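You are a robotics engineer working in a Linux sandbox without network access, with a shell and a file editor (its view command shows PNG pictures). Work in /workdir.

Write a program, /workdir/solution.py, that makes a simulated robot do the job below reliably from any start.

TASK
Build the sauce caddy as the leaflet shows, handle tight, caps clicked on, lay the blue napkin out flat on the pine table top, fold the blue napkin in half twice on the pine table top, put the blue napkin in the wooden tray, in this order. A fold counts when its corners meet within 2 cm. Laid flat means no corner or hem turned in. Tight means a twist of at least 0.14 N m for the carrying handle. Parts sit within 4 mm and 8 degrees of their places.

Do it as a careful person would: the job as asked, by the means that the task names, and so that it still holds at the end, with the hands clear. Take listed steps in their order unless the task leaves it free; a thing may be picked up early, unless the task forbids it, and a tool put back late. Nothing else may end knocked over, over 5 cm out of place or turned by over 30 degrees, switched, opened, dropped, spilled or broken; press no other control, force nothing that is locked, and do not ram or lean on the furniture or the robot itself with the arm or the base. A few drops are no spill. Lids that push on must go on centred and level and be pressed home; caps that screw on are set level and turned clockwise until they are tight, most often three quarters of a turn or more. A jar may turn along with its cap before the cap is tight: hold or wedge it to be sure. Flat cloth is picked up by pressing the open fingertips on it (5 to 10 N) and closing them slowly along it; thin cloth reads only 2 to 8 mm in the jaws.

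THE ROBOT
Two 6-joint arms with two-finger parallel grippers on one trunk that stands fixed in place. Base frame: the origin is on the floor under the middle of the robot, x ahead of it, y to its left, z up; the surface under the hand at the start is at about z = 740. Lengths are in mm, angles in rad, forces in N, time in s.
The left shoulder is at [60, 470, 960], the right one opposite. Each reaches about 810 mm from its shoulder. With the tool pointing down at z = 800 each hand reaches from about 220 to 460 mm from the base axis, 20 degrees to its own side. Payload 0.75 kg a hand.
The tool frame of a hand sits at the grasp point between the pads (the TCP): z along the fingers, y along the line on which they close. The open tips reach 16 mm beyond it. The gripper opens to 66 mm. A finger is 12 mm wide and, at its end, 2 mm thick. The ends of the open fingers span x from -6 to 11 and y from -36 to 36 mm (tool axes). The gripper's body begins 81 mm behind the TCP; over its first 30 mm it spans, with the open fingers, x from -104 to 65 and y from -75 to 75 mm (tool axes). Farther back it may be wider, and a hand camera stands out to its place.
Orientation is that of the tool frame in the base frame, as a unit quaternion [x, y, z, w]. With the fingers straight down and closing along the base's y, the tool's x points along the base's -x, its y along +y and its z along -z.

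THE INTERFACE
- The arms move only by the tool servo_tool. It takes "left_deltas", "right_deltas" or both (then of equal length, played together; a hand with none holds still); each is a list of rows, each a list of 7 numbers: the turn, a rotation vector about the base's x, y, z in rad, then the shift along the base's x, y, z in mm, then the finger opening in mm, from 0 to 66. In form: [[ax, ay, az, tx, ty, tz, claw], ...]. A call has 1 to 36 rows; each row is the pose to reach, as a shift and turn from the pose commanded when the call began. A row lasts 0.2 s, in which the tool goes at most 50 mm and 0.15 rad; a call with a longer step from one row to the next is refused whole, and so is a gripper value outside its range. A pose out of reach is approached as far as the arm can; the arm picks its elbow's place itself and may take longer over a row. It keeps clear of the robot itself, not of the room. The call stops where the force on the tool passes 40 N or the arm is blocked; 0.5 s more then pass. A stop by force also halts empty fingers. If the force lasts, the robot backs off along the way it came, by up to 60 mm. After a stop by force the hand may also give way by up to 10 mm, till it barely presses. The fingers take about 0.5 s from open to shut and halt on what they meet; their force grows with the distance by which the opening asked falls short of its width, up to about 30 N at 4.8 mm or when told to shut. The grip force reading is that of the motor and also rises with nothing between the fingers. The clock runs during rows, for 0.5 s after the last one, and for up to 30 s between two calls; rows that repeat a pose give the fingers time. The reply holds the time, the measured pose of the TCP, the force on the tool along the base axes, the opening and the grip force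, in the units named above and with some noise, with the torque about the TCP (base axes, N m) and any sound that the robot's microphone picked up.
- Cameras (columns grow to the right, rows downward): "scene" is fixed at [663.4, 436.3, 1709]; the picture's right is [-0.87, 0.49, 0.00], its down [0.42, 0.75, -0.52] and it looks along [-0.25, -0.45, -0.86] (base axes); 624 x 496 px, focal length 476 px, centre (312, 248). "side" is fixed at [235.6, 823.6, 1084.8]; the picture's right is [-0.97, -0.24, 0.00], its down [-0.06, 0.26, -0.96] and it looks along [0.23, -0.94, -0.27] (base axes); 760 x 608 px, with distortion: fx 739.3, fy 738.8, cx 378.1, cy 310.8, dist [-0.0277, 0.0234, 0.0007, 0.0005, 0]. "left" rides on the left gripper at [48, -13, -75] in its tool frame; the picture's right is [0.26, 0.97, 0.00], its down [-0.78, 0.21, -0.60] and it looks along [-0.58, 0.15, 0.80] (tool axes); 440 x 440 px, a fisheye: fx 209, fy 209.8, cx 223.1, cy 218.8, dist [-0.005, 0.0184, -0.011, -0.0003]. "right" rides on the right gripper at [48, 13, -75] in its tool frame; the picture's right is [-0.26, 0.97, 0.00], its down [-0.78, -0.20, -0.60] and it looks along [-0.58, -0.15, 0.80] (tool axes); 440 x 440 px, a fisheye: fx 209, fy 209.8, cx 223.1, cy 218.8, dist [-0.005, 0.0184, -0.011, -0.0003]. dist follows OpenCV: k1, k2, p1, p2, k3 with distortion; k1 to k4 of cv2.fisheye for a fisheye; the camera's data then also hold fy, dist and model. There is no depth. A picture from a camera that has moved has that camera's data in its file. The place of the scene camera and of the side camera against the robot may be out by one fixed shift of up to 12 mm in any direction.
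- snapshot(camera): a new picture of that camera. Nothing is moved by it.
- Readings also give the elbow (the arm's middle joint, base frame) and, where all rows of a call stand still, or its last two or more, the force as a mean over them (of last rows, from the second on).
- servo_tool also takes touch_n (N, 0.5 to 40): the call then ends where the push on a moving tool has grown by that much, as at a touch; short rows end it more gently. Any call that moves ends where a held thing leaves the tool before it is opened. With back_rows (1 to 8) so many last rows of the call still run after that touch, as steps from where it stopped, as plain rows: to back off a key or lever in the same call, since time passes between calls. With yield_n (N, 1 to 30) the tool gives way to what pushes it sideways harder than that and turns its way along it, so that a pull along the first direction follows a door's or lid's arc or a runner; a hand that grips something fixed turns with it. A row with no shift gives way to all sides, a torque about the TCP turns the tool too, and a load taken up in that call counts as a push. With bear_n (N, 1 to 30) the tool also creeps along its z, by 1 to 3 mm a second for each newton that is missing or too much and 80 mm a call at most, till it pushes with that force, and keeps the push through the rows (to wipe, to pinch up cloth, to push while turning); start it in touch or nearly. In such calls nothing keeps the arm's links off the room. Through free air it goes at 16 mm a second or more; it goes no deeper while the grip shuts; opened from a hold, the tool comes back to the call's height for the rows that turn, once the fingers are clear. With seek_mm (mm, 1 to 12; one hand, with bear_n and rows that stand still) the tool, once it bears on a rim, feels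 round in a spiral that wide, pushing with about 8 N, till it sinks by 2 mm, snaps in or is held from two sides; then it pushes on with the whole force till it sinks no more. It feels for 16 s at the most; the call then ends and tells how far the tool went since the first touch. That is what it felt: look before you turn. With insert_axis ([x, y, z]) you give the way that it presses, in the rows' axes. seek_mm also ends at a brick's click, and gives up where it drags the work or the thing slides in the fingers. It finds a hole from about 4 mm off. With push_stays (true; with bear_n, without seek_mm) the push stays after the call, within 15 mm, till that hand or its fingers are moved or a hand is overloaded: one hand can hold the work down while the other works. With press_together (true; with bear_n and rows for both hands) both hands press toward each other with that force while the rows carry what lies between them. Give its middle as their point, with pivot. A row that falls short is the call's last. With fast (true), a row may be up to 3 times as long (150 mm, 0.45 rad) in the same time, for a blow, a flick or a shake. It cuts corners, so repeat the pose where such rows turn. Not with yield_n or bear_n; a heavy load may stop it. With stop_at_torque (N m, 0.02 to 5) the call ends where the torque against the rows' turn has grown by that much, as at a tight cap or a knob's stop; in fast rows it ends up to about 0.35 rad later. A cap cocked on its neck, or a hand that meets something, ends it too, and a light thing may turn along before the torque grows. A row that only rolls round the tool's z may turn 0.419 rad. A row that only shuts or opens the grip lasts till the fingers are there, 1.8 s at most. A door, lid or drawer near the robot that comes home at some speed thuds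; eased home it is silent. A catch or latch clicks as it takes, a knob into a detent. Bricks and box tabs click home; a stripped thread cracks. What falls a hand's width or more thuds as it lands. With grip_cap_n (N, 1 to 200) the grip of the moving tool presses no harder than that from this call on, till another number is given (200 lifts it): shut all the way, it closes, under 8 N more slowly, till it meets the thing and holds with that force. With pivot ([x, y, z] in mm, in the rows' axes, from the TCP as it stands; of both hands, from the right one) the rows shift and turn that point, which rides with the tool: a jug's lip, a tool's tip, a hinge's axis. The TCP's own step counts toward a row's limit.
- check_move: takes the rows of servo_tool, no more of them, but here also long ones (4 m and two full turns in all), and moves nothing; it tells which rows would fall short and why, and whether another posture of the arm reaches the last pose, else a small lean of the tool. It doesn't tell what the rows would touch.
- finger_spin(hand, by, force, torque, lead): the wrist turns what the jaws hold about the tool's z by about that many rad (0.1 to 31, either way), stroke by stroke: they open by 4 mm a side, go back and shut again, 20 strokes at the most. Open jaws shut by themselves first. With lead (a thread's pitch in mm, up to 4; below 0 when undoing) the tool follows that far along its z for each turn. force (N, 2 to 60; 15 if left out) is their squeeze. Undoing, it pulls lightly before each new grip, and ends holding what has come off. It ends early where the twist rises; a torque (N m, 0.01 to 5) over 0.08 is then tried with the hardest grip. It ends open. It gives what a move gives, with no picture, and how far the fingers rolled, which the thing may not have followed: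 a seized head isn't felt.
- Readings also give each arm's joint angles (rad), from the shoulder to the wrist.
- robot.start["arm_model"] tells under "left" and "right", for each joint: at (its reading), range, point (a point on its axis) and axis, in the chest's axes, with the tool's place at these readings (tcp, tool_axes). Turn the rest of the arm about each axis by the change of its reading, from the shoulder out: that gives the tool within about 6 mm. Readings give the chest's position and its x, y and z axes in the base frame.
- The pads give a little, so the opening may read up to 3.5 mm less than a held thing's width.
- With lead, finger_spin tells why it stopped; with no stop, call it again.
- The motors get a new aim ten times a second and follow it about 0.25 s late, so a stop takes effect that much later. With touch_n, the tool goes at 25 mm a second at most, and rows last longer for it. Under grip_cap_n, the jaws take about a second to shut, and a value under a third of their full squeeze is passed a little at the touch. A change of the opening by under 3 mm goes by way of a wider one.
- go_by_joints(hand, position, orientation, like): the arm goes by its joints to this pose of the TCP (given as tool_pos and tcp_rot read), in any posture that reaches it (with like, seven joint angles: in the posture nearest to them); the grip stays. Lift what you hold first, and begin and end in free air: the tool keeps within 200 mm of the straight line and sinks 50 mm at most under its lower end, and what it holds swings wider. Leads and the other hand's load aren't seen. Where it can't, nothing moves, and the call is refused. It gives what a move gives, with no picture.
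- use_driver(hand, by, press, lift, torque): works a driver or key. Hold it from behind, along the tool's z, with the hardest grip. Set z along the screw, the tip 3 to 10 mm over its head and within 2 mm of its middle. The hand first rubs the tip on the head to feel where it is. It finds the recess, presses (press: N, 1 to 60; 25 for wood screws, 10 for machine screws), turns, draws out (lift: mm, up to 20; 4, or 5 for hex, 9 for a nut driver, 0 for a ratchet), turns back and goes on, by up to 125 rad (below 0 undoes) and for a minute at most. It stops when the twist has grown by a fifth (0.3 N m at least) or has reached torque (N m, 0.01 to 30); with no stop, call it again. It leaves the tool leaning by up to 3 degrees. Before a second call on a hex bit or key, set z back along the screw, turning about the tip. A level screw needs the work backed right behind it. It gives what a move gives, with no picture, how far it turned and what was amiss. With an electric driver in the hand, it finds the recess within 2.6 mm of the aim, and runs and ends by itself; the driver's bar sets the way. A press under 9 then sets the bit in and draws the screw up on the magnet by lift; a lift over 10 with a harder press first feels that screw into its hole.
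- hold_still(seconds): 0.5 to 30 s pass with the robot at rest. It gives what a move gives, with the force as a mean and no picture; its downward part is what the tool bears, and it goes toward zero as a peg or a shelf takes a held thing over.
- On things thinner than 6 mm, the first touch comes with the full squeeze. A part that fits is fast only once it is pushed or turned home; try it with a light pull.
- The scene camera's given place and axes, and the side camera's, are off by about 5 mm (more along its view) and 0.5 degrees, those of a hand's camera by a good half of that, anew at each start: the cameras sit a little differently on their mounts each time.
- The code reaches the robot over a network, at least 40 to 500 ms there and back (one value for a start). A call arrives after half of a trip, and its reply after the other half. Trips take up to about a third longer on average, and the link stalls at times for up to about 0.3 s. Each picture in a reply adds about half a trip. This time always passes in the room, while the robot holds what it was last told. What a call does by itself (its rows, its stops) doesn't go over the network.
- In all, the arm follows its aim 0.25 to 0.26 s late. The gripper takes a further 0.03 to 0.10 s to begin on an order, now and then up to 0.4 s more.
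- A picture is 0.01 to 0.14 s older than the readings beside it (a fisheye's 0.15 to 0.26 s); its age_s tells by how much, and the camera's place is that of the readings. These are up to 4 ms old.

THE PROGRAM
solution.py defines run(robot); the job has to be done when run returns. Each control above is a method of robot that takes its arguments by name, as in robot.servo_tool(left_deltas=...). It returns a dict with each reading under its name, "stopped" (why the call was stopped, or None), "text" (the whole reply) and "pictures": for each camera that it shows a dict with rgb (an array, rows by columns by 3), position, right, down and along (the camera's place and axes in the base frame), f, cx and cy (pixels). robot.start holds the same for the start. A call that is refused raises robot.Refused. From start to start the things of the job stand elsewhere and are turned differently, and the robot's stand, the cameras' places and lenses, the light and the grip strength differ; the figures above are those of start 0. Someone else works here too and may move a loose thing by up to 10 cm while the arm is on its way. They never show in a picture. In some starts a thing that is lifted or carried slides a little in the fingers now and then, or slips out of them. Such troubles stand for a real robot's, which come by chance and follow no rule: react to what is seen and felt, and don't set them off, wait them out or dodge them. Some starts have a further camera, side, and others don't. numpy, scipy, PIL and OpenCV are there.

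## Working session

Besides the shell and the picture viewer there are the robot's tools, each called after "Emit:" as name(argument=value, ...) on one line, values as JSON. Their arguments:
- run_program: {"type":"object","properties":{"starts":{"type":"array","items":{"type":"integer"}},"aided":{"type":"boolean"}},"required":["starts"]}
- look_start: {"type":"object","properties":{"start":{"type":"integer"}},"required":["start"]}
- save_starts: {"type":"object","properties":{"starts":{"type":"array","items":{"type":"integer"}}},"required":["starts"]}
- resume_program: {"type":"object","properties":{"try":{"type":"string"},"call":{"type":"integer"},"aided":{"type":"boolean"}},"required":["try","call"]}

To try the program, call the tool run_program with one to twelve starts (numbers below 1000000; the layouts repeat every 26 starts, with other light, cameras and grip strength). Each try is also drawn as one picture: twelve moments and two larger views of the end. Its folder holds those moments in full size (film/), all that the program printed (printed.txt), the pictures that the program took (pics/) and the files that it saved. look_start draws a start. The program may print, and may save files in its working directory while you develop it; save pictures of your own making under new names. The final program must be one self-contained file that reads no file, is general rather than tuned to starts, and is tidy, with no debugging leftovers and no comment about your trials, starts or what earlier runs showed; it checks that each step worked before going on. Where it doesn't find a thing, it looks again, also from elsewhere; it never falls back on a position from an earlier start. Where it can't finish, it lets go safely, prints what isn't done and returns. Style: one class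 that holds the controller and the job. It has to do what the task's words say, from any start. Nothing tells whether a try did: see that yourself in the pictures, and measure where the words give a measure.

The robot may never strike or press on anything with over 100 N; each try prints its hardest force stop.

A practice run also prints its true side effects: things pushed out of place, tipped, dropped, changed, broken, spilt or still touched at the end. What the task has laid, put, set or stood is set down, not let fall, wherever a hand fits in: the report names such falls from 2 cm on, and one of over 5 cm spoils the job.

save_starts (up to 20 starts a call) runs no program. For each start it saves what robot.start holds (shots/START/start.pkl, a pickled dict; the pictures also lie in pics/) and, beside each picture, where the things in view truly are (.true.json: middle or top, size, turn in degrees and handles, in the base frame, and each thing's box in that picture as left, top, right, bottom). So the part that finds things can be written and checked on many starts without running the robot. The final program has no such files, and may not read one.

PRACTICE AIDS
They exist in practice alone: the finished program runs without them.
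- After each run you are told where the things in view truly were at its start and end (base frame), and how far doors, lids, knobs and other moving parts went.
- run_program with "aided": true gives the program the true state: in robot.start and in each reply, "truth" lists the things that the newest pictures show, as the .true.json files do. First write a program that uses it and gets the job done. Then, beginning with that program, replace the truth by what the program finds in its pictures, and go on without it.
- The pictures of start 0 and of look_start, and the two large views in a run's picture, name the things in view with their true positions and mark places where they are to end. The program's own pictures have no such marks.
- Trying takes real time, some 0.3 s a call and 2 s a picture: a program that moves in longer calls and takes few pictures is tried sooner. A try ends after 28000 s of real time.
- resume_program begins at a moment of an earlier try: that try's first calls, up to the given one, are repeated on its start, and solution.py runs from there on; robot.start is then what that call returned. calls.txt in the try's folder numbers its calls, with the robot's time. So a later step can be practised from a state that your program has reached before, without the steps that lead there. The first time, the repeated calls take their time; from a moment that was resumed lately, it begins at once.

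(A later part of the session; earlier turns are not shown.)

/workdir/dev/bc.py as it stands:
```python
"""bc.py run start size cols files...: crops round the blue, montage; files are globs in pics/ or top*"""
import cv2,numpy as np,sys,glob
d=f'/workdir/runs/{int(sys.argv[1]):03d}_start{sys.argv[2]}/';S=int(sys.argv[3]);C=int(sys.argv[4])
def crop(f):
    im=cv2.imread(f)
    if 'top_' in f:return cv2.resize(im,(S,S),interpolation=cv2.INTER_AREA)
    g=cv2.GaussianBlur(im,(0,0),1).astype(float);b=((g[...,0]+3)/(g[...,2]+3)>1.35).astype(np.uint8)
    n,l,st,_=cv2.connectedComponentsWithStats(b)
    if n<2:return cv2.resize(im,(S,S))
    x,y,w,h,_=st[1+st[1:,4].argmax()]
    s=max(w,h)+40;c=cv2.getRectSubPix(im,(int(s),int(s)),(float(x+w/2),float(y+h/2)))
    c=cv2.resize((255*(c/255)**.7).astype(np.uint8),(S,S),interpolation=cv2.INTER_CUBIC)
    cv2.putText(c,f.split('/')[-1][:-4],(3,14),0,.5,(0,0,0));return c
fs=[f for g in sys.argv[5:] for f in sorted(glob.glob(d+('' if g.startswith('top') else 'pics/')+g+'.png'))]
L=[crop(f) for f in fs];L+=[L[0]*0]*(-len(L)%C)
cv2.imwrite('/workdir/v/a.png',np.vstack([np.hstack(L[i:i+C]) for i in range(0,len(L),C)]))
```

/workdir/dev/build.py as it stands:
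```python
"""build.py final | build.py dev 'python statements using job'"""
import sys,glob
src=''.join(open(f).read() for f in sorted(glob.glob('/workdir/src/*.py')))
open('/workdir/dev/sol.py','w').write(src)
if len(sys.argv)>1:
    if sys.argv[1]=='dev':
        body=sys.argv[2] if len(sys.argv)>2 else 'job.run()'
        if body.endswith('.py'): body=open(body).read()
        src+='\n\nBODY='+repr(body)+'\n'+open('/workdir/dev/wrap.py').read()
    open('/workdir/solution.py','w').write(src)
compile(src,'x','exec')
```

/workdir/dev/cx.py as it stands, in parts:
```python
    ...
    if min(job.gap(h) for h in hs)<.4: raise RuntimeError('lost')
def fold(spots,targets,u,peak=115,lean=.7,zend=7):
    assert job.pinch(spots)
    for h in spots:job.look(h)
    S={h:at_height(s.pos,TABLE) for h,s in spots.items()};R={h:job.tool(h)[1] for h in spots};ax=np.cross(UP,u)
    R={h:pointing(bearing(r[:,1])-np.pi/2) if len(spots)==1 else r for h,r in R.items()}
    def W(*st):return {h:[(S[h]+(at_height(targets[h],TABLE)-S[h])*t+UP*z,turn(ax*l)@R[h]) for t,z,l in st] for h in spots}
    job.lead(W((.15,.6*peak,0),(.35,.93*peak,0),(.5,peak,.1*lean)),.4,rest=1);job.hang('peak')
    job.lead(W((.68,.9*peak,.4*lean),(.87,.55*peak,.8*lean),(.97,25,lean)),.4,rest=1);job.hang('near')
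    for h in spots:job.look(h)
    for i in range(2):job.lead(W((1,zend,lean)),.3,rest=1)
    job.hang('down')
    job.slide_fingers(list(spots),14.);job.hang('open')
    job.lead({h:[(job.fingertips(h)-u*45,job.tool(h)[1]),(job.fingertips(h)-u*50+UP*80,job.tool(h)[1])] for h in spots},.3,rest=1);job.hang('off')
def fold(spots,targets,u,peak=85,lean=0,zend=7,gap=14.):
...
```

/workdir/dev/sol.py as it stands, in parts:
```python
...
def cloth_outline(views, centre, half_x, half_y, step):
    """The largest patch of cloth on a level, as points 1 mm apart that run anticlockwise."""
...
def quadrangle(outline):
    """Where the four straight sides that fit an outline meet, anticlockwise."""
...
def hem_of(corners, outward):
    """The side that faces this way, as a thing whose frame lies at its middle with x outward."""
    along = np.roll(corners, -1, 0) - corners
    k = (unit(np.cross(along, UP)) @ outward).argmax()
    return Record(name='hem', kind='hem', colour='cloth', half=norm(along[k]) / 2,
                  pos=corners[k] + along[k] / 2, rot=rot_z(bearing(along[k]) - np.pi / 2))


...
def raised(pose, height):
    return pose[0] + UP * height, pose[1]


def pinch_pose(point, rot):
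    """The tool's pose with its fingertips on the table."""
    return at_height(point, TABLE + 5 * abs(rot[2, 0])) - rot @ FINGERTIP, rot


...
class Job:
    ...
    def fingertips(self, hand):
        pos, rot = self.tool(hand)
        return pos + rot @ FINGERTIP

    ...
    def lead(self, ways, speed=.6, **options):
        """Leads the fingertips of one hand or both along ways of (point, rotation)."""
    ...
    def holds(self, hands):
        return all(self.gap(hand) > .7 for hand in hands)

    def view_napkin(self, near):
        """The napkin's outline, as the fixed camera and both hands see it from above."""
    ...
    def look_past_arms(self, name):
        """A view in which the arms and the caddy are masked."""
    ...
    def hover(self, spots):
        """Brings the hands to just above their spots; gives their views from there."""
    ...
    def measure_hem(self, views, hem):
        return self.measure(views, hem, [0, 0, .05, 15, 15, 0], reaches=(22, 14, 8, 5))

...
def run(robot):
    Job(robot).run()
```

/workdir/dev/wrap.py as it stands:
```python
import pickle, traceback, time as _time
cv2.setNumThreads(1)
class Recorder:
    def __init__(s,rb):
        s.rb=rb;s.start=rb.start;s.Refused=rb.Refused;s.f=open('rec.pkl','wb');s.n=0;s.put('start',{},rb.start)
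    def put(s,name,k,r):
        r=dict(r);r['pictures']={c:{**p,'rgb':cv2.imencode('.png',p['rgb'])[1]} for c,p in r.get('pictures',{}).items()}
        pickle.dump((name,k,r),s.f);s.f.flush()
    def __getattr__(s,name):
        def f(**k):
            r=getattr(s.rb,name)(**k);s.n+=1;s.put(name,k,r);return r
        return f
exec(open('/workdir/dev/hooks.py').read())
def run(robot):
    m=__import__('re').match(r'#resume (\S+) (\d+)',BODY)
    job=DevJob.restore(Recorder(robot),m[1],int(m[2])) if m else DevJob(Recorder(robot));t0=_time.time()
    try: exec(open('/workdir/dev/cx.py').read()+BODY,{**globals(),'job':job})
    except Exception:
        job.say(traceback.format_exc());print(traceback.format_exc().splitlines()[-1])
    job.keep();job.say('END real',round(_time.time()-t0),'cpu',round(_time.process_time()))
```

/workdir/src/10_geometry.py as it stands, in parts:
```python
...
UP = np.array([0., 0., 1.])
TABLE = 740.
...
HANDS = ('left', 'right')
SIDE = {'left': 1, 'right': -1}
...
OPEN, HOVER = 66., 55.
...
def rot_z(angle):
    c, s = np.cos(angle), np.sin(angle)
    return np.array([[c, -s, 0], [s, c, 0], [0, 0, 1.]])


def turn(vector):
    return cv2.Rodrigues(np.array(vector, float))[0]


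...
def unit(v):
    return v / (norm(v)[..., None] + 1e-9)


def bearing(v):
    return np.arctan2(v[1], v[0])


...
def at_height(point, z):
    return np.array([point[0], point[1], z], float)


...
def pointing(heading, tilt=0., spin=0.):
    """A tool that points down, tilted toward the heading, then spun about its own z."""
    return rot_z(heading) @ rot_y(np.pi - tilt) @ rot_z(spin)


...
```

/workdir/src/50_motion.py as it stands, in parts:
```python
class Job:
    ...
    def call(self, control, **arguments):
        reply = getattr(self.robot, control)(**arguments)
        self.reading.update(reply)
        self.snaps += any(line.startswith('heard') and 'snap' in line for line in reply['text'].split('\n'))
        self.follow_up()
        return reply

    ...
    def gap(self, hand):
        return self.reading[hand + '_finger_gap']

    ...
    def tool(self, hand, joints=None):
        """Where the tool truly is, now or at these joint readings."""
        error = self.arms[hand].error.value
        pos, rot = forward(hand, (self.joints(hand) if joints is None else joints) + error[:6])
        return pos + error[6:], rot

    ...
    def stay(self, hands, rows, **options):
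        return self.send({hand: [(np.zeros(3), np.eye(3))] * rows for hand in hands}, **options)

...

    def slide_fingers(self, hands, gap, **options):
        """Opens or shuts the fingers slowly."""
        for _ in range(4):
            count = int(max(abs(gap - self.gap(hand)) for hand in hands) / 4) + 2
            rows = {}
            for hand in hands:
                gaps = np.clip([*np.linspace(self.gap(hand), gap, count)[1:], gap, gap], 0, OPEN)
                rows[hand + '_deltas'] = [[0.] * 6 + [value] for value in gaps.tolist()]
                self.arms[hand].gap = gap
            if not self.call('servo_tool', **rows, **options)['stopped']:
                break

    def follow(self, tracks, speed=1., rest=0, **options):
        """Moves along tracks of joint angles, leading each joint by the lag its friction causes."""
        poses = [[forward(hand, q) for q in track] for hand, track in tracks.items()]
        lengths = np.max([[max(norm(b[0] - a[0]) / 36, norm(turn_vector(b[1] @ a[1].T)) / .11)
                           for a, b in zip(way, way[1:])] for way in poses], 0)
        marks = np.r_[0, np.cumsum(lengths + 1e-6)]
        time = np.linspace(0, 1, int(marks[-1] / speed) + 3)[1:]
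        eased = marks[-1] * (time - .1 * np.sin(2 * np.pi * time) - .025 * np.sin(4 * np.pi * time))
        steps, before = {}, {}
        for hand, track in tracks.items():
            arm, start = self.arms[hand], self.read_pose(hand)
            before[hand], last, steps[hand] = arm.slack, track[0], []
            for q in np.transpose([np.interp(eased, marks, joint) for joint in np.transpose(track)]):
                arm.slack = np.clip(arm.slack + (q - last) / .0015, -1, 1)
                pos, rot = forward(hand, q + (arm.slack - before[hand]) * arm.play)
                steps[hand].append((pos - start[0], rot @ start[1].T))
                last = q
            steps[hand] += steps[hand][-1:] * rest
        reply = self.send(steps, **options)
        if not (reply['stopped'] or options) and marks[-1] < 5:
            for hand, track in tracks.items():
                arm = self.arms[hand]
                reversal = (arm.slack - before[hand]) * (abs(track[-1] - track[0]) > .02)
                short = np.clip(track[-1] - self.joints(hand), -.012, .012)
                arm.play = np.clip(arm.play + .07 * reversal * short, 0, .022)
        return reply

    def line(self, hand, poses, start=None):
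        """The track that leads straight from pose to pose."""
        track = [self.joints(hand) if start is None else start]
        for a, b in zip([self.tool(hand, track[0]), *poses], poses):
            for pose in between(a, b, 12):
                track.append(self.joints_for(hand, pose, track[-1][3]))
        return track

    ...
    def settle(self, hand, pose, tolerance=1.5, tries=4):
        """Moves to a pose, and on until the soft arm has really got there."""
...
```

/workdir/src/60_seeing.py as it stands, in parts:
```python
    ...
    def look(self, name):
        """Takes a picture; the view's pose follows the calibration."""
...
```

View /workdir/v/a.png

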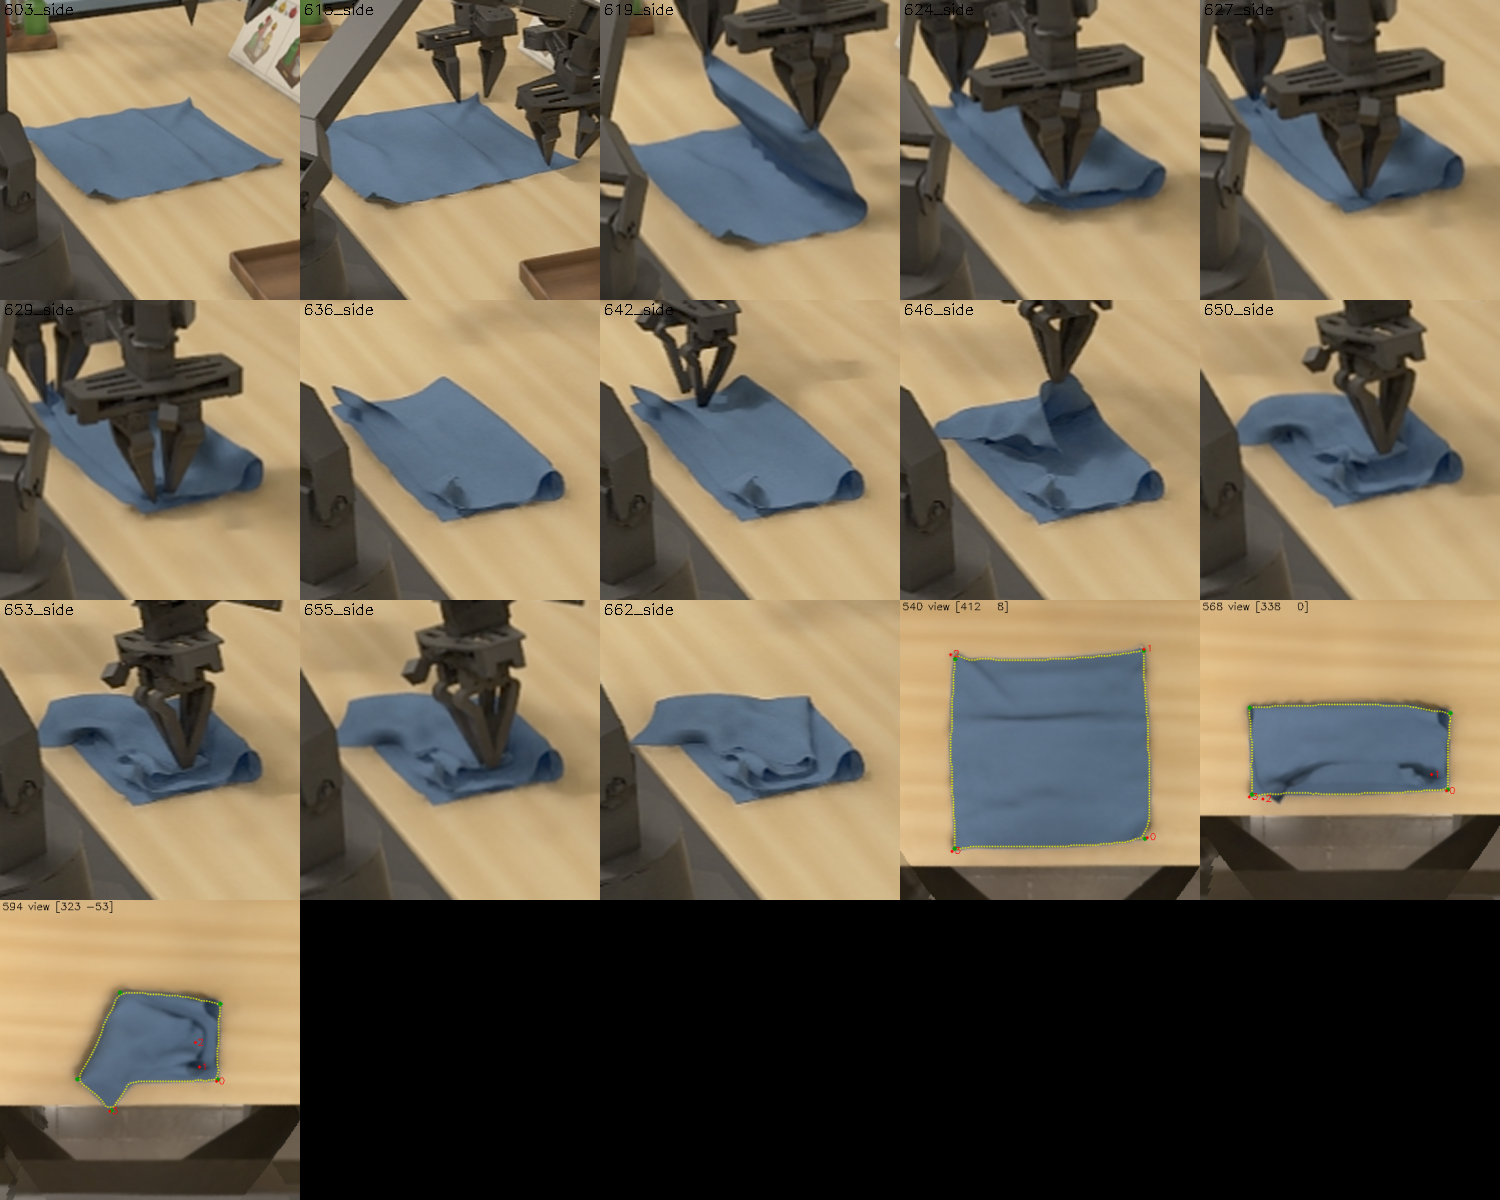

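```bash
cd /workdir/dev; cat ed.py fc.py; python3 - <<'E'
import re
p='/workdir/src/50_motion.py';s=open(p).read()
a=s.index('    def slide_fingers');b=s.index('    def follow(')
s=s[:a]+'''    def slide_fingers(self, hands, gap, anchors=None, **options):
        """Opens or shuts the fingers slowly; the finger that lies toward a hand's anchor stays put."""
        for _ in range(4):
            count = int(max(abs(gap - self.gap(hand)) for hand in hands) / 4) + 2
            rows = {}
            for hand in hands:
                gaps = np.clip([*np.linspace(self.gap(hand), gap, count)[1:], gap, gap], 0, OPEN)
                shifts = np.outer((self.gap(hand) - gaps) / 2, anchors[hand] if anchors else np.zeros(3))
                rows[hand + '_deltas'] = np.c_[0 * shifts, shifts, gaps].tolist()
                self.arms[hand].gap = gap
            if not self.call('servo_tool', **rows, **options)['stopped']:
                break

'''+s[b:]
open(p,'w').write(s)
s=open('cx.py').read()
s=s[:s.index('def fold(spots')]
s+='''
def sweep(spots,force=5,asym=1.):
    for h,s in spots.items():job.settle(h,raised(pinch_pose(s.pos,s.rot),9),2.)
    k=dict(bear_n=force,insert_axis=[0,0,-1])
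    job.stay(spots,8,**k);job.hang('pressed')
    for h in spots:job.look(h)
    job.slide_fingers(spots,0.,{h:s.inward*asym for h,s in spots.items()},**k);job.hang('shut')
    job.follow({h:job.line(h,[raised(job.tool(h),15)]) for h in spots},.3,rest=1)
    for h in spots:job.look(h)
    return job.holds(spots)
def fold1(Q,lip=45,w=52,lean=.6,lift=10,yaw=1.57,asym=1.,gap=14.):
    X=np.array([1.,0,0]);moving,target=hem_of(Q,X),hem_of(Q,-X)
    m=lip/2**.5;half=moving.half
    def S():
        r={}
        for h in HANDS:
            inw=moving.rot@unit(np.array([-1.,-SIDE[h],0]))
            r[h]=Record(pos=moving.pos+moving.rot@(-m,SIDE[h]*(half-m),0)-inw*w/2,along=np.cross(UP,inw),inward=inw,width=float(w),strict=9)
        return r
    spots=S();job.measure_hem(job.hover(spots),moving)
    for h,s in S().items():spots[h].pos=s.pos
    assert sweep(spots,asym=asym)
    st={h:at_height(job.fingertips(h),TABLE) for h in HANDS}
    hd={h:bearing(job.tool(h)[1][:,1])-np.pi/2 for h in HANDS}
    out={h:rot_z(-SIDE[h]*yaw)@spots[h].inward for h in HANDS}
    def end(h):return at_height(target.pos+target.rot@(-m,-SIDE[h]*(half-m),0),TABLE)
    def R(h,t,l):return turn(np.cross(UP,out[h])*l)@pointing(hd[h]-SIDE[h]*yaw*t)
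    def W(*s):return {h:[(st[h]+(end(h)-st[h])*t+UP*z,R(h,t,l*lean)) for t,z,l in s] for h in HANDS}
    job.lead(W((.2,50,0),(.4,88,0),(.55,98,.1),(.7,88,.4)),.4,rest=2);job.hang('peak')
    job.measure_hem([job.look_past_arms(n) for n in ('scene',*HANDS)],target)
    job.lead(W((.87,55,.8),(.97,24,1)),.4,rest=1);job.hang('near')
    for _ in range(2):job.lead(W((1,lift,1)),.3,rest=1)
    job.hang('down')
    job.slide_fingers(HANDS,gap,out);job.hang('open')
    for h in HANDS:job.look(h)
    job.lead({h:[(at_height(job.fingertips(h)+out[h]*(lip+15),TABLE+lift+gap/2*np.sin(lean)+3),R(h,1,lean))] for h in HANDS},.25);job.hang('off')
    job.lead({h:[(job.fingertips(h)+UP*90,R(h,1,lean))] for h in HANDS})
'''
open('cx.py','w').write(s)
E
cat > t.py <<'E'
#resume 030_start23 536
c=np.array([405.,0,TABLE])
Q=quadrangle(job.view_napkin(c));job.say(Q[:,:2].round().tolist())
fold1(Q)
Q=quadrangle(job.view_napkin(c-(50,0,0)));job.say(Q[:,:2].round().tolist());job.look('side')
E
python3 build.py dev t.py
```

```text
import glob
def rep(a,b,n=1):
    fs=[f for f in glob.glob('/workdir/src/*.py') if a in open(f).read()]
    assert len(fs)==1,(fs,a[:80]);s=open(fs[0]).read();assert n==0 or s.count(a)==n,(s.count(a),a[:80])
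    open(fs[0],'w').write(s.replace(a,b))
def span(a,z,b):
    """replace from the start of a up to (not including) z"""
    fs=[f for f in glob.glob('/workdir/src/*.py') if a in open(f).read()]
    assert len(fs)==1,(fs,a[:80]);s=open(fs[0]).read();assert s.count(a)==1,a
    i=s.index(a);k=len(s) if z is None else s.index(z,i+len(a))
    open(fs[0],'w').write(s[:i]+b+s[k:])
def fn(b):
    """replace the function or method of the same name"""
    import re
    m=re.search(r'^( *)def (\w+)\(',b,re.M);ind,name=m.groups();a=f'\n{ind}def {name}('
    fs=[f for f in glob.glob('/workdir/src/*.py') if a in open(f).read()];assert len(fs)==1,(fs,name)
    s=open(fs[0]).read();i=s.index(a)+1
    e=re.search(r'\n\n+(?= {0,%d}\S)|\n*\Z'%len(ind),s[i:])
    open(fs[0],'w').write(s[:i]+b.strip('\n')+s[i+e.start():])
"""fc.py run start size cols globs: crops round the fingertips of hand pictures"""
import cv2,numpy as np,sys,glob,os
d=f'/workdir/runs/{int(sys.argv[1]):03d}_start{sys.argv[2]}/';S=int(sys.argv[3]);C=int(sys.argv[4]);W=int(os.environ.get('W',190))
def crop(f):
    c=cv2.getRectSubPix(cv2.imread(f),(W,W),(222.,185.))
    c=cv2.resize((255*(c/255)**.7).astype(np.uint8),(S,S),interpolation=cv2.INTER_CUBIC)
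    cv2.putText(c,f.split('/')[-1][:-4],(3,14),0,.5,(0,0,0));return c
fs=sorted(f for f in glob.glob(d+'pics/*.png') if 'left' in f or 'right' in f)
fs=eval('fs['+sys.argv[5]+']') if ':' in sys.argv[5] else [fs[int(i)] for i in sys.argv[5].split(',')]
L=[crop(f) for f in fs];L+=[L[0]*0]*(-len(L)%C)
cv2.imwrite('/workdir/v/a.png',np.vstack([np.hstack(L[i:i+C]) for i in range(0,len(L),C)]))
```

Emit:
resume_program(try="030_start23", call=536, aided=true)

```text
start 23: the program ran to its end; ended at 1221 s after 41 calls; force stops 0; side effects: none; picture: runs/035_start23/film.png
truly, at the start (base frame, mm): sauce caddy middle [380.0, 206.0, 760.0], turned 80.0 degrees; red squeeze bottle middle [603.0, 260.0, 787.0], turned 83.0 degrees; yellow squeeze bottle middle [603.0, 471.0, 787.0], turned 20.0 degrees; green squeeze bottle middle [639.0, 47.0, 787.0], turned 168.0 degrees; salt shaker middle [583.0, -181.0, 778.0], turned 166.0 degrees; carrying handle middle [558.0, -63.0, 811.0], turned -144.0 degrees; red nozzle cap middle [514.0, 250.0, 756.0], turned -19.0 degrees; yellow nozzle cap middle [522.0, 185.0, 756.0], turned -25.0 degrees; green nozzle cap middle [573.0, 374.0, 756.0], turned 77.0 degrees; blue napkin middle [449.0, 5.0, 765.0], its own corners [[428.0, 31.0, 743.0], [430.0, -77.0, 743.0], [414.0, -26.0, 785.0], [458.0, 117.0, 741.0]], 20% lying open; pine table top top [590.0, 0.0, 740.0], turned 90.0 degrees; tray top [450.0, -473.0, 745.0], turned 173.0 degrees
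truly, at the end (base frame, mm): sauce caddy middle [398.0, 600.0, 760.0], turned 81.0 degrees; red squeeze bottle middle [357.0, 571.0, 795.0], turned 133.0 degrees; yellow squeeze bottle middle [367.0, 641.0, 795.0], turned -34.0 degrees; green squeeze bottle middle [427.0, 560.0, 795.0], turned -74.0 degrees; salt shaker middle [438.0, 631.0, 786.0], turned 70.0 degrees; carrying handle middle [398.0, 600.0, 839.0], turned -108.0 degrees; red nozzle cap middle [357.0, 571.0, 848.0], turned -24.0 degrees; yellow nozzle cap middle [367.0, 641.0, 848.0], turned -31.0 degrees; green nozzle cap middle [427.0, 560.0, 848.0], turned -148.0 degrees; blue napkin middle [334.0, 7.0, 744.0], its own corners [[278.0, -139.0, 742.0], [275.0, -93.0, 742.0], [297.0, 120.0, 785.0], [273.0, 154.0, 742.0]], 44% lying open; pine table top top [590.0, 0.0, 740.0], turned 90.0 degrees; tray top [450.0, -473.0, 745.0], turned 173.0 degrees; wooden tray middle [450.0, -473.0, 751.0], turned 173.0 degrees
```

```bash
cd /workdir; dev/cl 35 23; python3 dev/bc.py 35 23 300 5 '*side' 'top*'
```

```text
540 t1170 NAP view [[284,-135,758],[561,-130,747],[553,154,749],[264,152,744]] 0.93 758.0
540 t1170 area 281 [(558,-130,81,1),(546,147,94,3),(267,148,85,1),(282,-131,109,5)]
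540 t1170 [[552,-131],[542,152],[269,152],[275,-141]]
544 t1176 measure hem [551.8 9.2 742] d [4.6 -1.1 -0] share 0.37 
548 t1183 HANG pressed [[284,-135,758],[563,-128,748],[554,152,748],[264,152,744]] tips [536 136 742] [547 -117 743] span 252.8 g 51.8 52.0
552 t1188 HANG shut [[290,-132,758],[533,-104,766],[528,122,748],[272,153,744]] tips [527 122 742] [536 -106 743] span 227.7 g 2.2 1.9
557 t1198 HANG peak [[281,-134,759],[367,-102,859],[362,114,838],[274,151,744]] tips [365 116 833] [373 -102 836] span 217.6 g 2.2 1.9
560 t1198 measure hem [274.6 3.1 742] d [2.5 -2.5 0] share 0.68 
561 t1203 < {} ["right hand out of reach,approached as far as the arm can: row 11 (row 11: the arm can't take that pose from this posture; short by 6.0 mm and 0.035 r"]
562 t1203 HANG near [[281,-134,759],[311,-115,800],[314,115,779],[274,151,744]] tips [319 115 775] [322 -107 780] span 222.0 g 2.2 2.0
563 t1206 < {} ["left hand out of reach,approached as far as the arm can: row 6 (row 6: the arm would meet the robot's body; short by 3.0 mm and 0.017 rad)","right hand out of reach,approached as f
564 t1207 < {} ["right hand out of reach,approached as far as the arm can: row 2 (row 2: the arm would meet the robot's body; short by 4.0 mm and 0.017 rad)"]
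565 t1207 HANG down [[284,-134,760],[295,-115,773],[302,113,756],[274,150,745]] tips [307 113 752] [307 -107 754] span 219.4 g 2.2 2.0
567 t1210 HANG open [[279,-139,749],[292,-108,772],[292,108,773],[275,152,745]] tips [308 114 748] [310 -107 751] span 220.9 g 14.4 13.9
570 t1213 < {} ["left hand out of reach,approached as far as the arm can: row 4 (row 4: the arm would meet the robot's body; short by 8.0 mm and 0.0 rad)"]
571 t1213 HANG off [[278,-140,741],[276,-108,757],[276,116,780],[275,152,745]] tips [297 126 756] [293 -124 760] span 250.4 g 14.4 13.9
572 t1214 < {} ["left hand out of reach,approached as far as the arm can: row 1 (row 1: the arm would meet the robot's body; short by 4.0 mm and 0.0 rad)"]
576 t1220 NAP view [[278,-139,742],[275,-93,742],[297,120,785],[273,154,742]] 0.44 785.0
576 t1220 area 189 [(387,-142,95,0),(402,150,89,2),(275,150,89,1),(279,-139,91,3)]
576 t1220 [[393,-143],[405,150],[275,150],[275,-139]]
577 t1220 END real 137 cpu 2
```

View /workdir/v/a.png

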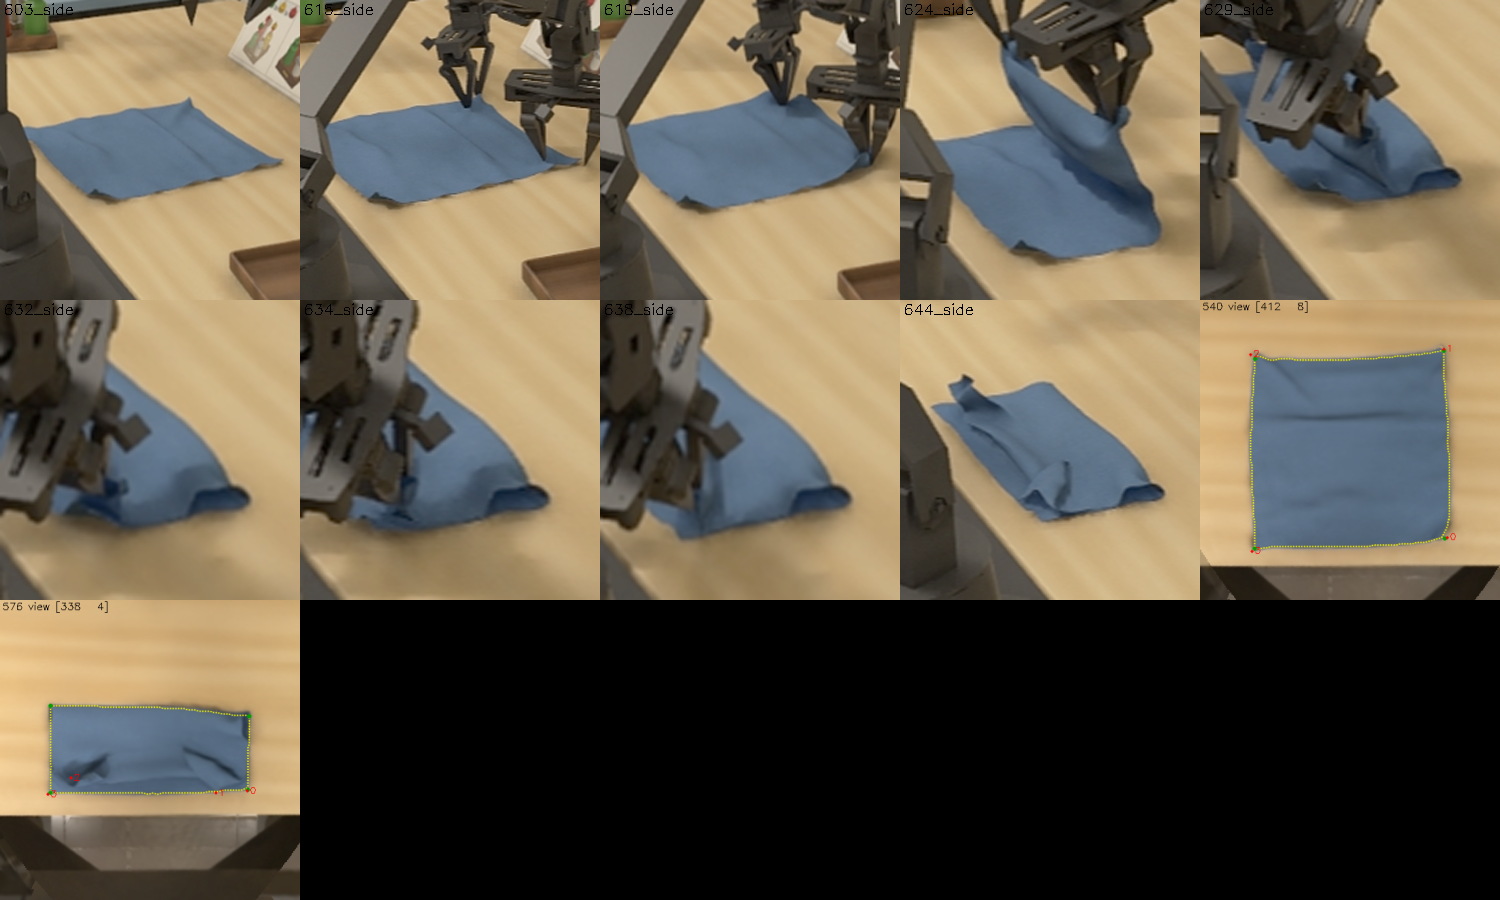

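```bash
cd /workdir; W=260 python3 dev/fc.py 35 23 370 4 4:12
```

```text
(no output)
```

View /workdir/v/a.png

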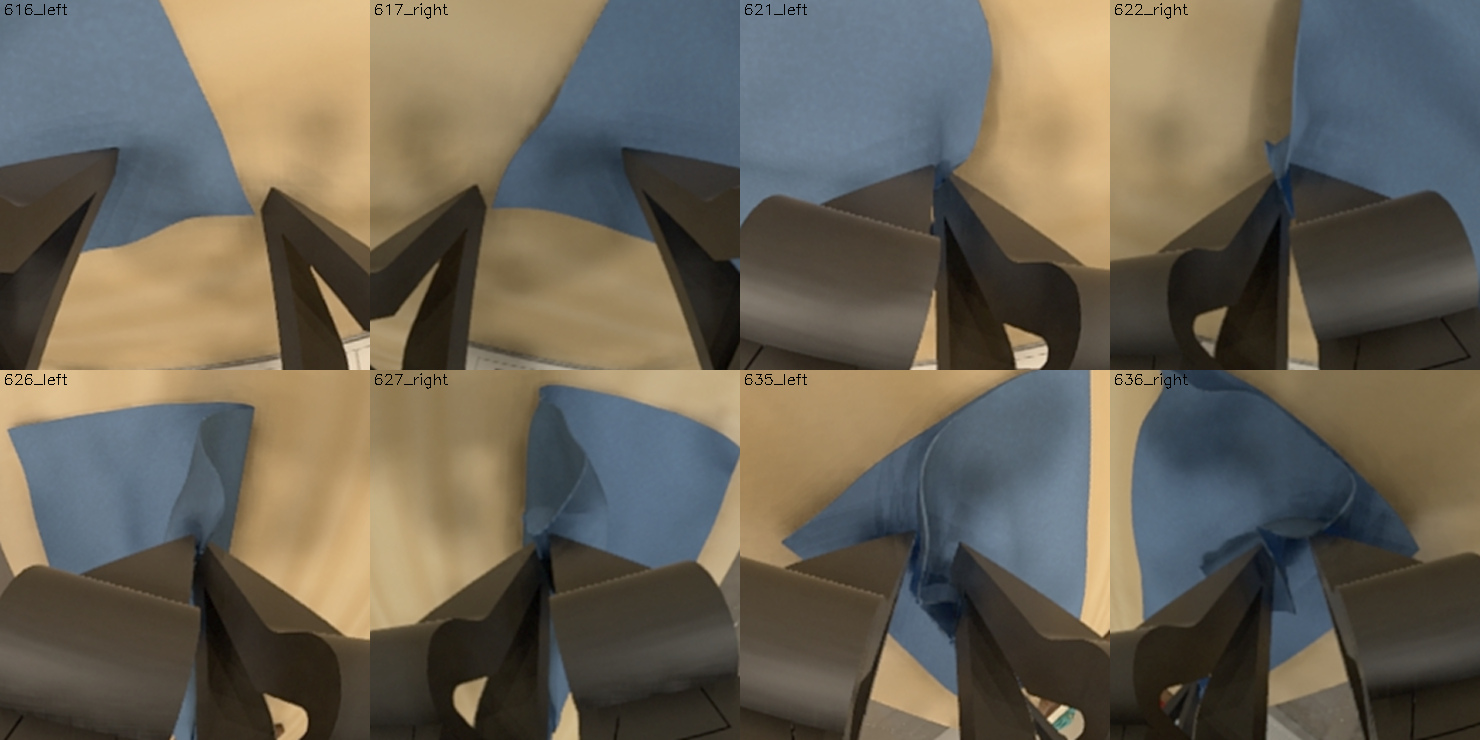

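```bash
cd /workdir/dev; cat >> cx.py <<'E'
def tipof(v,near,out):
    o=cloth_outline([v],at_height(near,TABLE+2),60,60,1)
    o=o[abs((o-near)@np.cross(UP,out))<14]
    return o[((o-near)@out).argmax()]
def liptest(P,OUT,lips,asym=1.,force=5):
    for lip in lips:
        w=lip+10.
        spots={h:Record(pos=P[h]+OUT[h]*(w/2-lip),along=np.cross(UP,OUT[h]),inward=-OUT[h],width=50.,strict=9) for h in P}
        if lip==lips[0]:vs=job.hover(spots);R={h:s.rot for h,s in spots.items()}
        else:vs=[job.look_past_arms(h) for h in P]
        for (h,s),v in zip(spots.items(),vs):
            P[h]=tipof(v,P[h],OUT[h]);s.pos=P[h]+OUT[h]*(w/2-lip);s.rot=R[h];job.arms[h].gap=w
        job.say('LIP',lip,{h:p.round() for h,p in P.items()})
        sweep(spots,force,asym)
        job.lead({h:[(job.fingertips(h)+UP*25-OUT[h]*5,job.tool(h)[1])] for h in P},rest=1);job.hang('up')
        job.lead({h:[(at_height(job.fingertips(h)+OUT[h]*5,TABLE+6),job.tool(h)[1])] for h in P},rest=1)
        job.slide_fingers(list(P),50.)
        job.lead({h:[(job.fingertips(h)+UP*45,job.tool(h)[1])] for h in P},rest=2);job.hang('off')
E
cat > t.py <<'E'
#resume 030_start23 536
A=lambda *a:np.array(a,float)
liptest({'left':A(550,152,742),'right':A(558,-130,742)},{h:unit(A(1,SIDE[h],0)) for h in HANDS},[12,18,24,30])
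liptest({'left':A(400,152,742),'right':A(400,-137,742)},{h:unit(A(0,SIDE[h],0)) for h in HANDS},[8,13,18,24])
E
python3 build.py dev t.py
```

```text
(no output)
```

Emit:
resume_program(try="030_start23", call=536, aided=true)

```text
start 23: the program ran to its end; ended at 1415 s after 176 calls; force stops 0; side effects: none; picture: runs/036_start23/film.png
truly, at the start (base frame, mm): sauce caddy middle [380.0, 206.0, 760.0], turned 80.0 degrees; red squeeze bottle middle [603.0, 260.0, 787.0], turned 83.0 degrees; yellow squeeze bottle middle [603.0, 471.0, 787.0], turned 20.0 degrees; green squeeze bottle middle [639.0, 47.0, 787.0], turned 168.0 degrees; salt shaker middle [583.0, -181.0, 778.0], turned 166.0 degrees; carrying handle middle [558.0, -63.0, 811.0], turned -144.0 degrees; red nozzle cap middle [514.0, 250.0, 756.0], turned -19.0 degrees; yellow nozzle cap middle [522.0, 185.0, 756.0], turned -25.0 degrees; green nozzle cap middle [573.0, 374.0, 756.0], turned 77.0 degrees; blue napkin middle [449.0, 5.0, 765.0], its own corners [[428.0, 31.0, 743.0], [430.0, -77.0, 743.0], [414.0, -26.0, 785.0], [458.0, 117.0, 741.0]], 20% lying open; pine table top top [590.0, 0.0, 740.0], turned 90.0 degrees; tray top [450.0, -473.0, 745.0], turned 173.0 degrees
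truly, at the end (base frame, mm): sauce caddy middle [398.0, 600.0, 760.0], turned 81.0 degrees; red squeeze bottle middle [357.0, 571.0, 795.0], turned 133.0 degrees; yellow squeeze bottle middle [367.0, 641.0, 795.0], turned -34.0 degrees; green squeeze bottle middle [427.0, 560.0, 795.0], turned -74.0 degrees; salt shaker middle [438.0, 631.0, 786.0], turned 70.0 degrees; carrying handle middle [398.0, 600.0, 839.0], turned -108.0 degrees; red nozzle cap middle [357.0, 571.0, 848.0], turned -24.0 degrees; yellow nozzle cap middle [367.0, 641.0, 848.0], turned -31.0 degrees; green nozzle cap middle [427.0, 560.0, 848.0], turned -148.0 degrees; blue napkin middle [435.0, 9.0, 744.0], its own corners [[305.0, -132.0, 755.0], [551.0, -118.0, 741.0], [572.0, 152.0, 742.0], [309.0, 156.0, 743.0]], 87% lying open; pine table top top [590.0, 0.0, 740.0], turned 90.0 degrees; tray top [450.0, -473.0, 745.0], turned 173.0 degrees; leaflet middle [800.0, 112.0, 873.0], turned -93.0 degrees; wooden tray middle [450.0, -473.0, 751.0], turned 173.0 degrees
```

```bash
cd /workdir; dev/cl 36 23 | grep -v -E "pressed"; W=150 python3 dev/fc.py 36 23 185 8 2,3,4,5,8,9,10,11,14,15,16,17,20,21,22,23,26,27,28,29,32,33,34,35,38,39,40,41,44,45,46,47
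```

```text
540 t1173 LIP 12 {'left': array([555.,148.,742]),'right': array([563.,-131.,742])}
549 t1185 HANG shut [[285,-134,758],[563,-126,740],[555,146,740],[269,153,744]] tips [556 139 742] [565 -127 744] span 266.2 g 0.0 0.4
554 t1190 HANG up [[285,-134,758],[566,-130,742],[559,149,745],[269,153,744]] tips [543 134 775] [553 -120 778] span 254.4 g 0.0 0.4
558 t1198 HANG off [[285,-134,758],[566,-130,742],[559,149,745],[269,153,744]] tips [546 139 791] [555 -123 790] span 261.9 g 49.6 50.2
560 t1198 LIP 18 {'left': array([560.,146.,742]),'right': array([566.,-132.,742])}
572 t1214 HANG shut [[288,-128,758],[557,-124,740],[558,139,751],[278,159,744]] tips [560 136 742] [568 -115 745] span 251.2 g 1.6 1.1
577 t1219 HANG up [[288,-128,758],[541,-124,757],[547,129,789],[278,159,744]] tips [549 127 780] [552 -116 759] span 242.9 g 1.6 0.8
581 t1237 HANG off [[288,-128,758],[553,-124,741],[559,143,753],[278,159,744]] tips [552 132 796] [554 -118 790] span 250.5 g 49.8 49.6
583 t1237 LIP 24 {'left': array([563.,140.,742]),'right': array([556.,-123.,742])}
596 t1256 HANG shut [[288,-128,758],[545,-109,743],[550,130,757],[278,159,744]] tips [550 129 742] [552 -104 744] span 233.5 g 1.2 1.8
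601 t1260 HANG up [[288,-128,757],[533,-104,773],[543,120,802],[280,160,743]] tips [543 118 785] [540 -99 774] span 217.8 g 1.2 1.8
605 t1268 HANG off [[288,-128,757],[550,-111,741],[559,142,759],[280,160,744]] tips [543 124 791] [541 -104 790] span 227.9 g 50.4 49.9
607 t1268 LIP 30 {'left': array([569.,138.,742]),'right': array([549.,-122.,742])}
618 t1284 HANG shut [[291,-125,758],[541,-103,743],[556,123,767],[283,162,744]] tips [560 120 742] [545 -102 744] span 222.3 g 1.5 1.6
623 t1289 HANG up [[291,-125,758],[524,-98,763],[545,114,806],[283,162,744]] tips [548 112 781] [528 -96 764] span 209.6 g 1.5 1.6
627 t1297 HANG off [[291,-125,758],[542,-115,741],[574,147,743],[282,162,744]] tips [550 116 792] [532 -102 794] span 218.8 g 50.4 49.9
631 t1302 LIP 8 {'left': array([414.,160.,742]),'right': array([386.,-133.,742])}
639 t1312 HANG shut [[297,-129,754],[543,-115,741],[576,146,743],[285,160,744]] tips [420 154 741] [386 -126 743] span 282.3 g 0.0 0.3
644 t1316 HANG up [[308,-132,756],[544,-117,741],[576,146,743],[283,155,744]] tips [417 145 781] [386 -120 782] span 266.4 g 0.0 0.2
648 t1324 HANG off [[300,-127,760],[544,-117,741],[576,146,743],[283,156,744]] tips [416 153 791] [385 -127 791] span 281.7 g 50.3 49.9
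650 t1324 LIP 13 {'left': array([427.,158.,742]),'right': array([373.,-128.,742])}
659 t1337 HANG shut [[302,-126,761],[545,-117,741],[578,145,743],[288,160,743]] tips [434 148 741] [374 -120 742] span 274.9 g 0.0 0.0
664 t1341 HANG up [[301,-125,761],[545,-117,741],[579,145,743],[288,160,744]] tips [431 139 779] [372 -113 782] span 258.9 g 0.0 0.0
668 t1354 HANG off [[301,-123,763],[545,-117,741],[579,145,743],[288,160,744]] tips [429 147 792] [372 -120 790] span 272.4 g 50.1 49.9
670 t1354 LIP 18 {'left': array([440.,158.,742]),'right': array([387.,-130.,742])}
680 t1368 HANG shut [[311,-131,757],[549,-118,741],[581,145,742],[295,157,743]] tips [448 142 741] [393 -116 742] span 263.6 g 0.2 1.3
681 t1370 < {} STOP ['row 4 (left hand): the held thing left the tool']
685 t1372 HANG up [[310,-130,760],[548,-119,741],[582,144,743],[293,156,744]] tips [440 137 763] [389 -112 766] span 254.9 g 0.2 1.1
689 t1380 HANG off [[307,-128,761],[548,-119,741],[582,144,743],[293,156,744]] tips [439 142 791] [388 -118 792] span 265.2 g 50.4 50.0
691 t1380 LIP 24 {'left': array([427.,155.,742]),'right': array([373.,-133.,742])}
703 t1397 HANG shut [[320,-118,765],[550,-118,741],[575,152,742],[320,155,741]] tips [433 129 741] [379 -110 742] span 245.5 g 2.1 1.8
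708 t1402 HANG up [[309,-84,770],[549,-119,741],[565,157,744],[333,157,741]] tips [429 123 772] [376 -103 777] span 232.6 g 2.1 1.8
712 t1414 HANG off [[305,-132,755],[551,-118,741],[572,152,742],[309,156,743]] tips [428 132 792] [374 -109 792] span 246.5 g 50.0 49.9
712 t1414 END real 513 cpu 5
```

View /workdir/v/a.png

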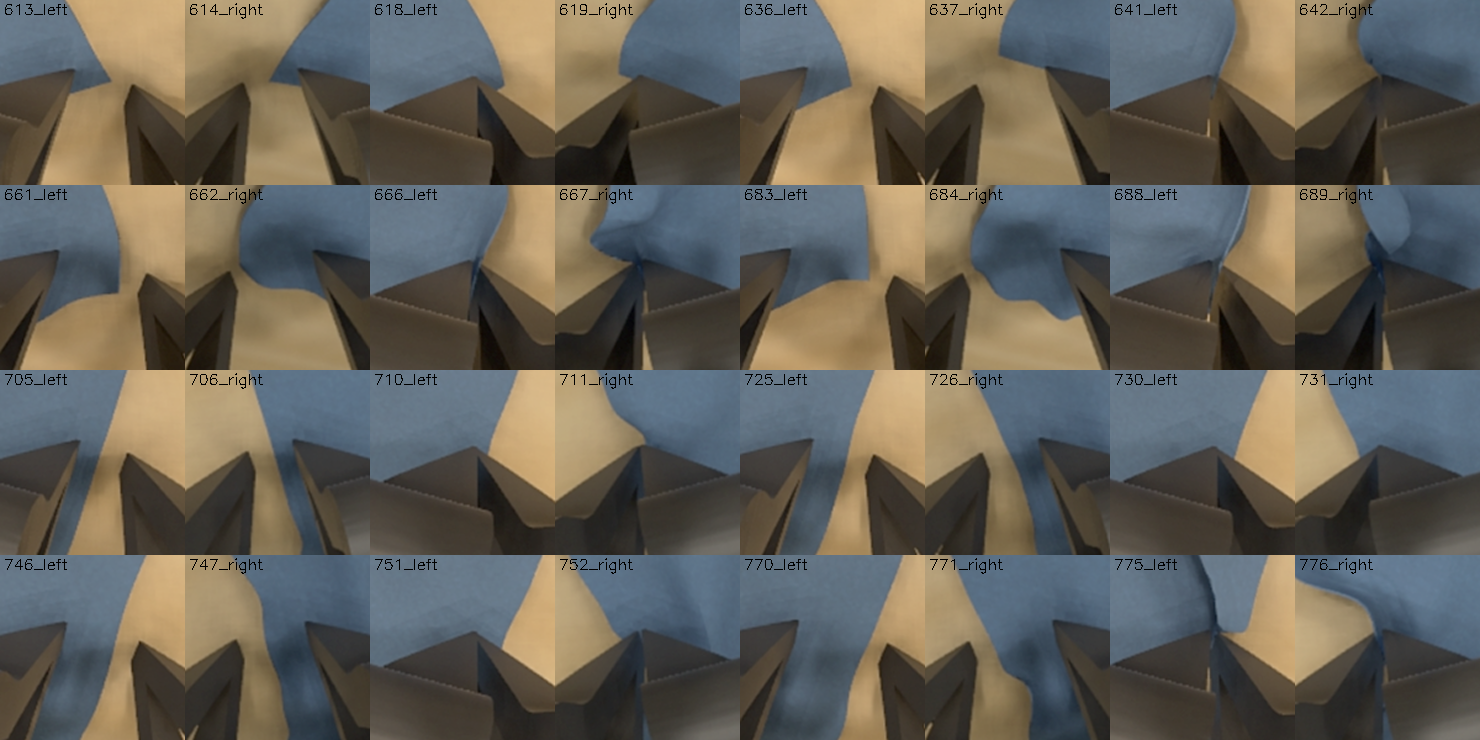

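```bash
cd /workdir; python3 - <<'E'
import glob,subprocess
fs=sorted(glob.glob('runs/036_start23/pics/*side.png'));print(len(fs))
L=[f.split('/')[-1][:-4] for f in fs]
subprocess.run(['python3','dev/bc.py','36','23','500','3',L[7],L[11],L[15],L[29],L[30],L[31]])
E
```

```text
33
```

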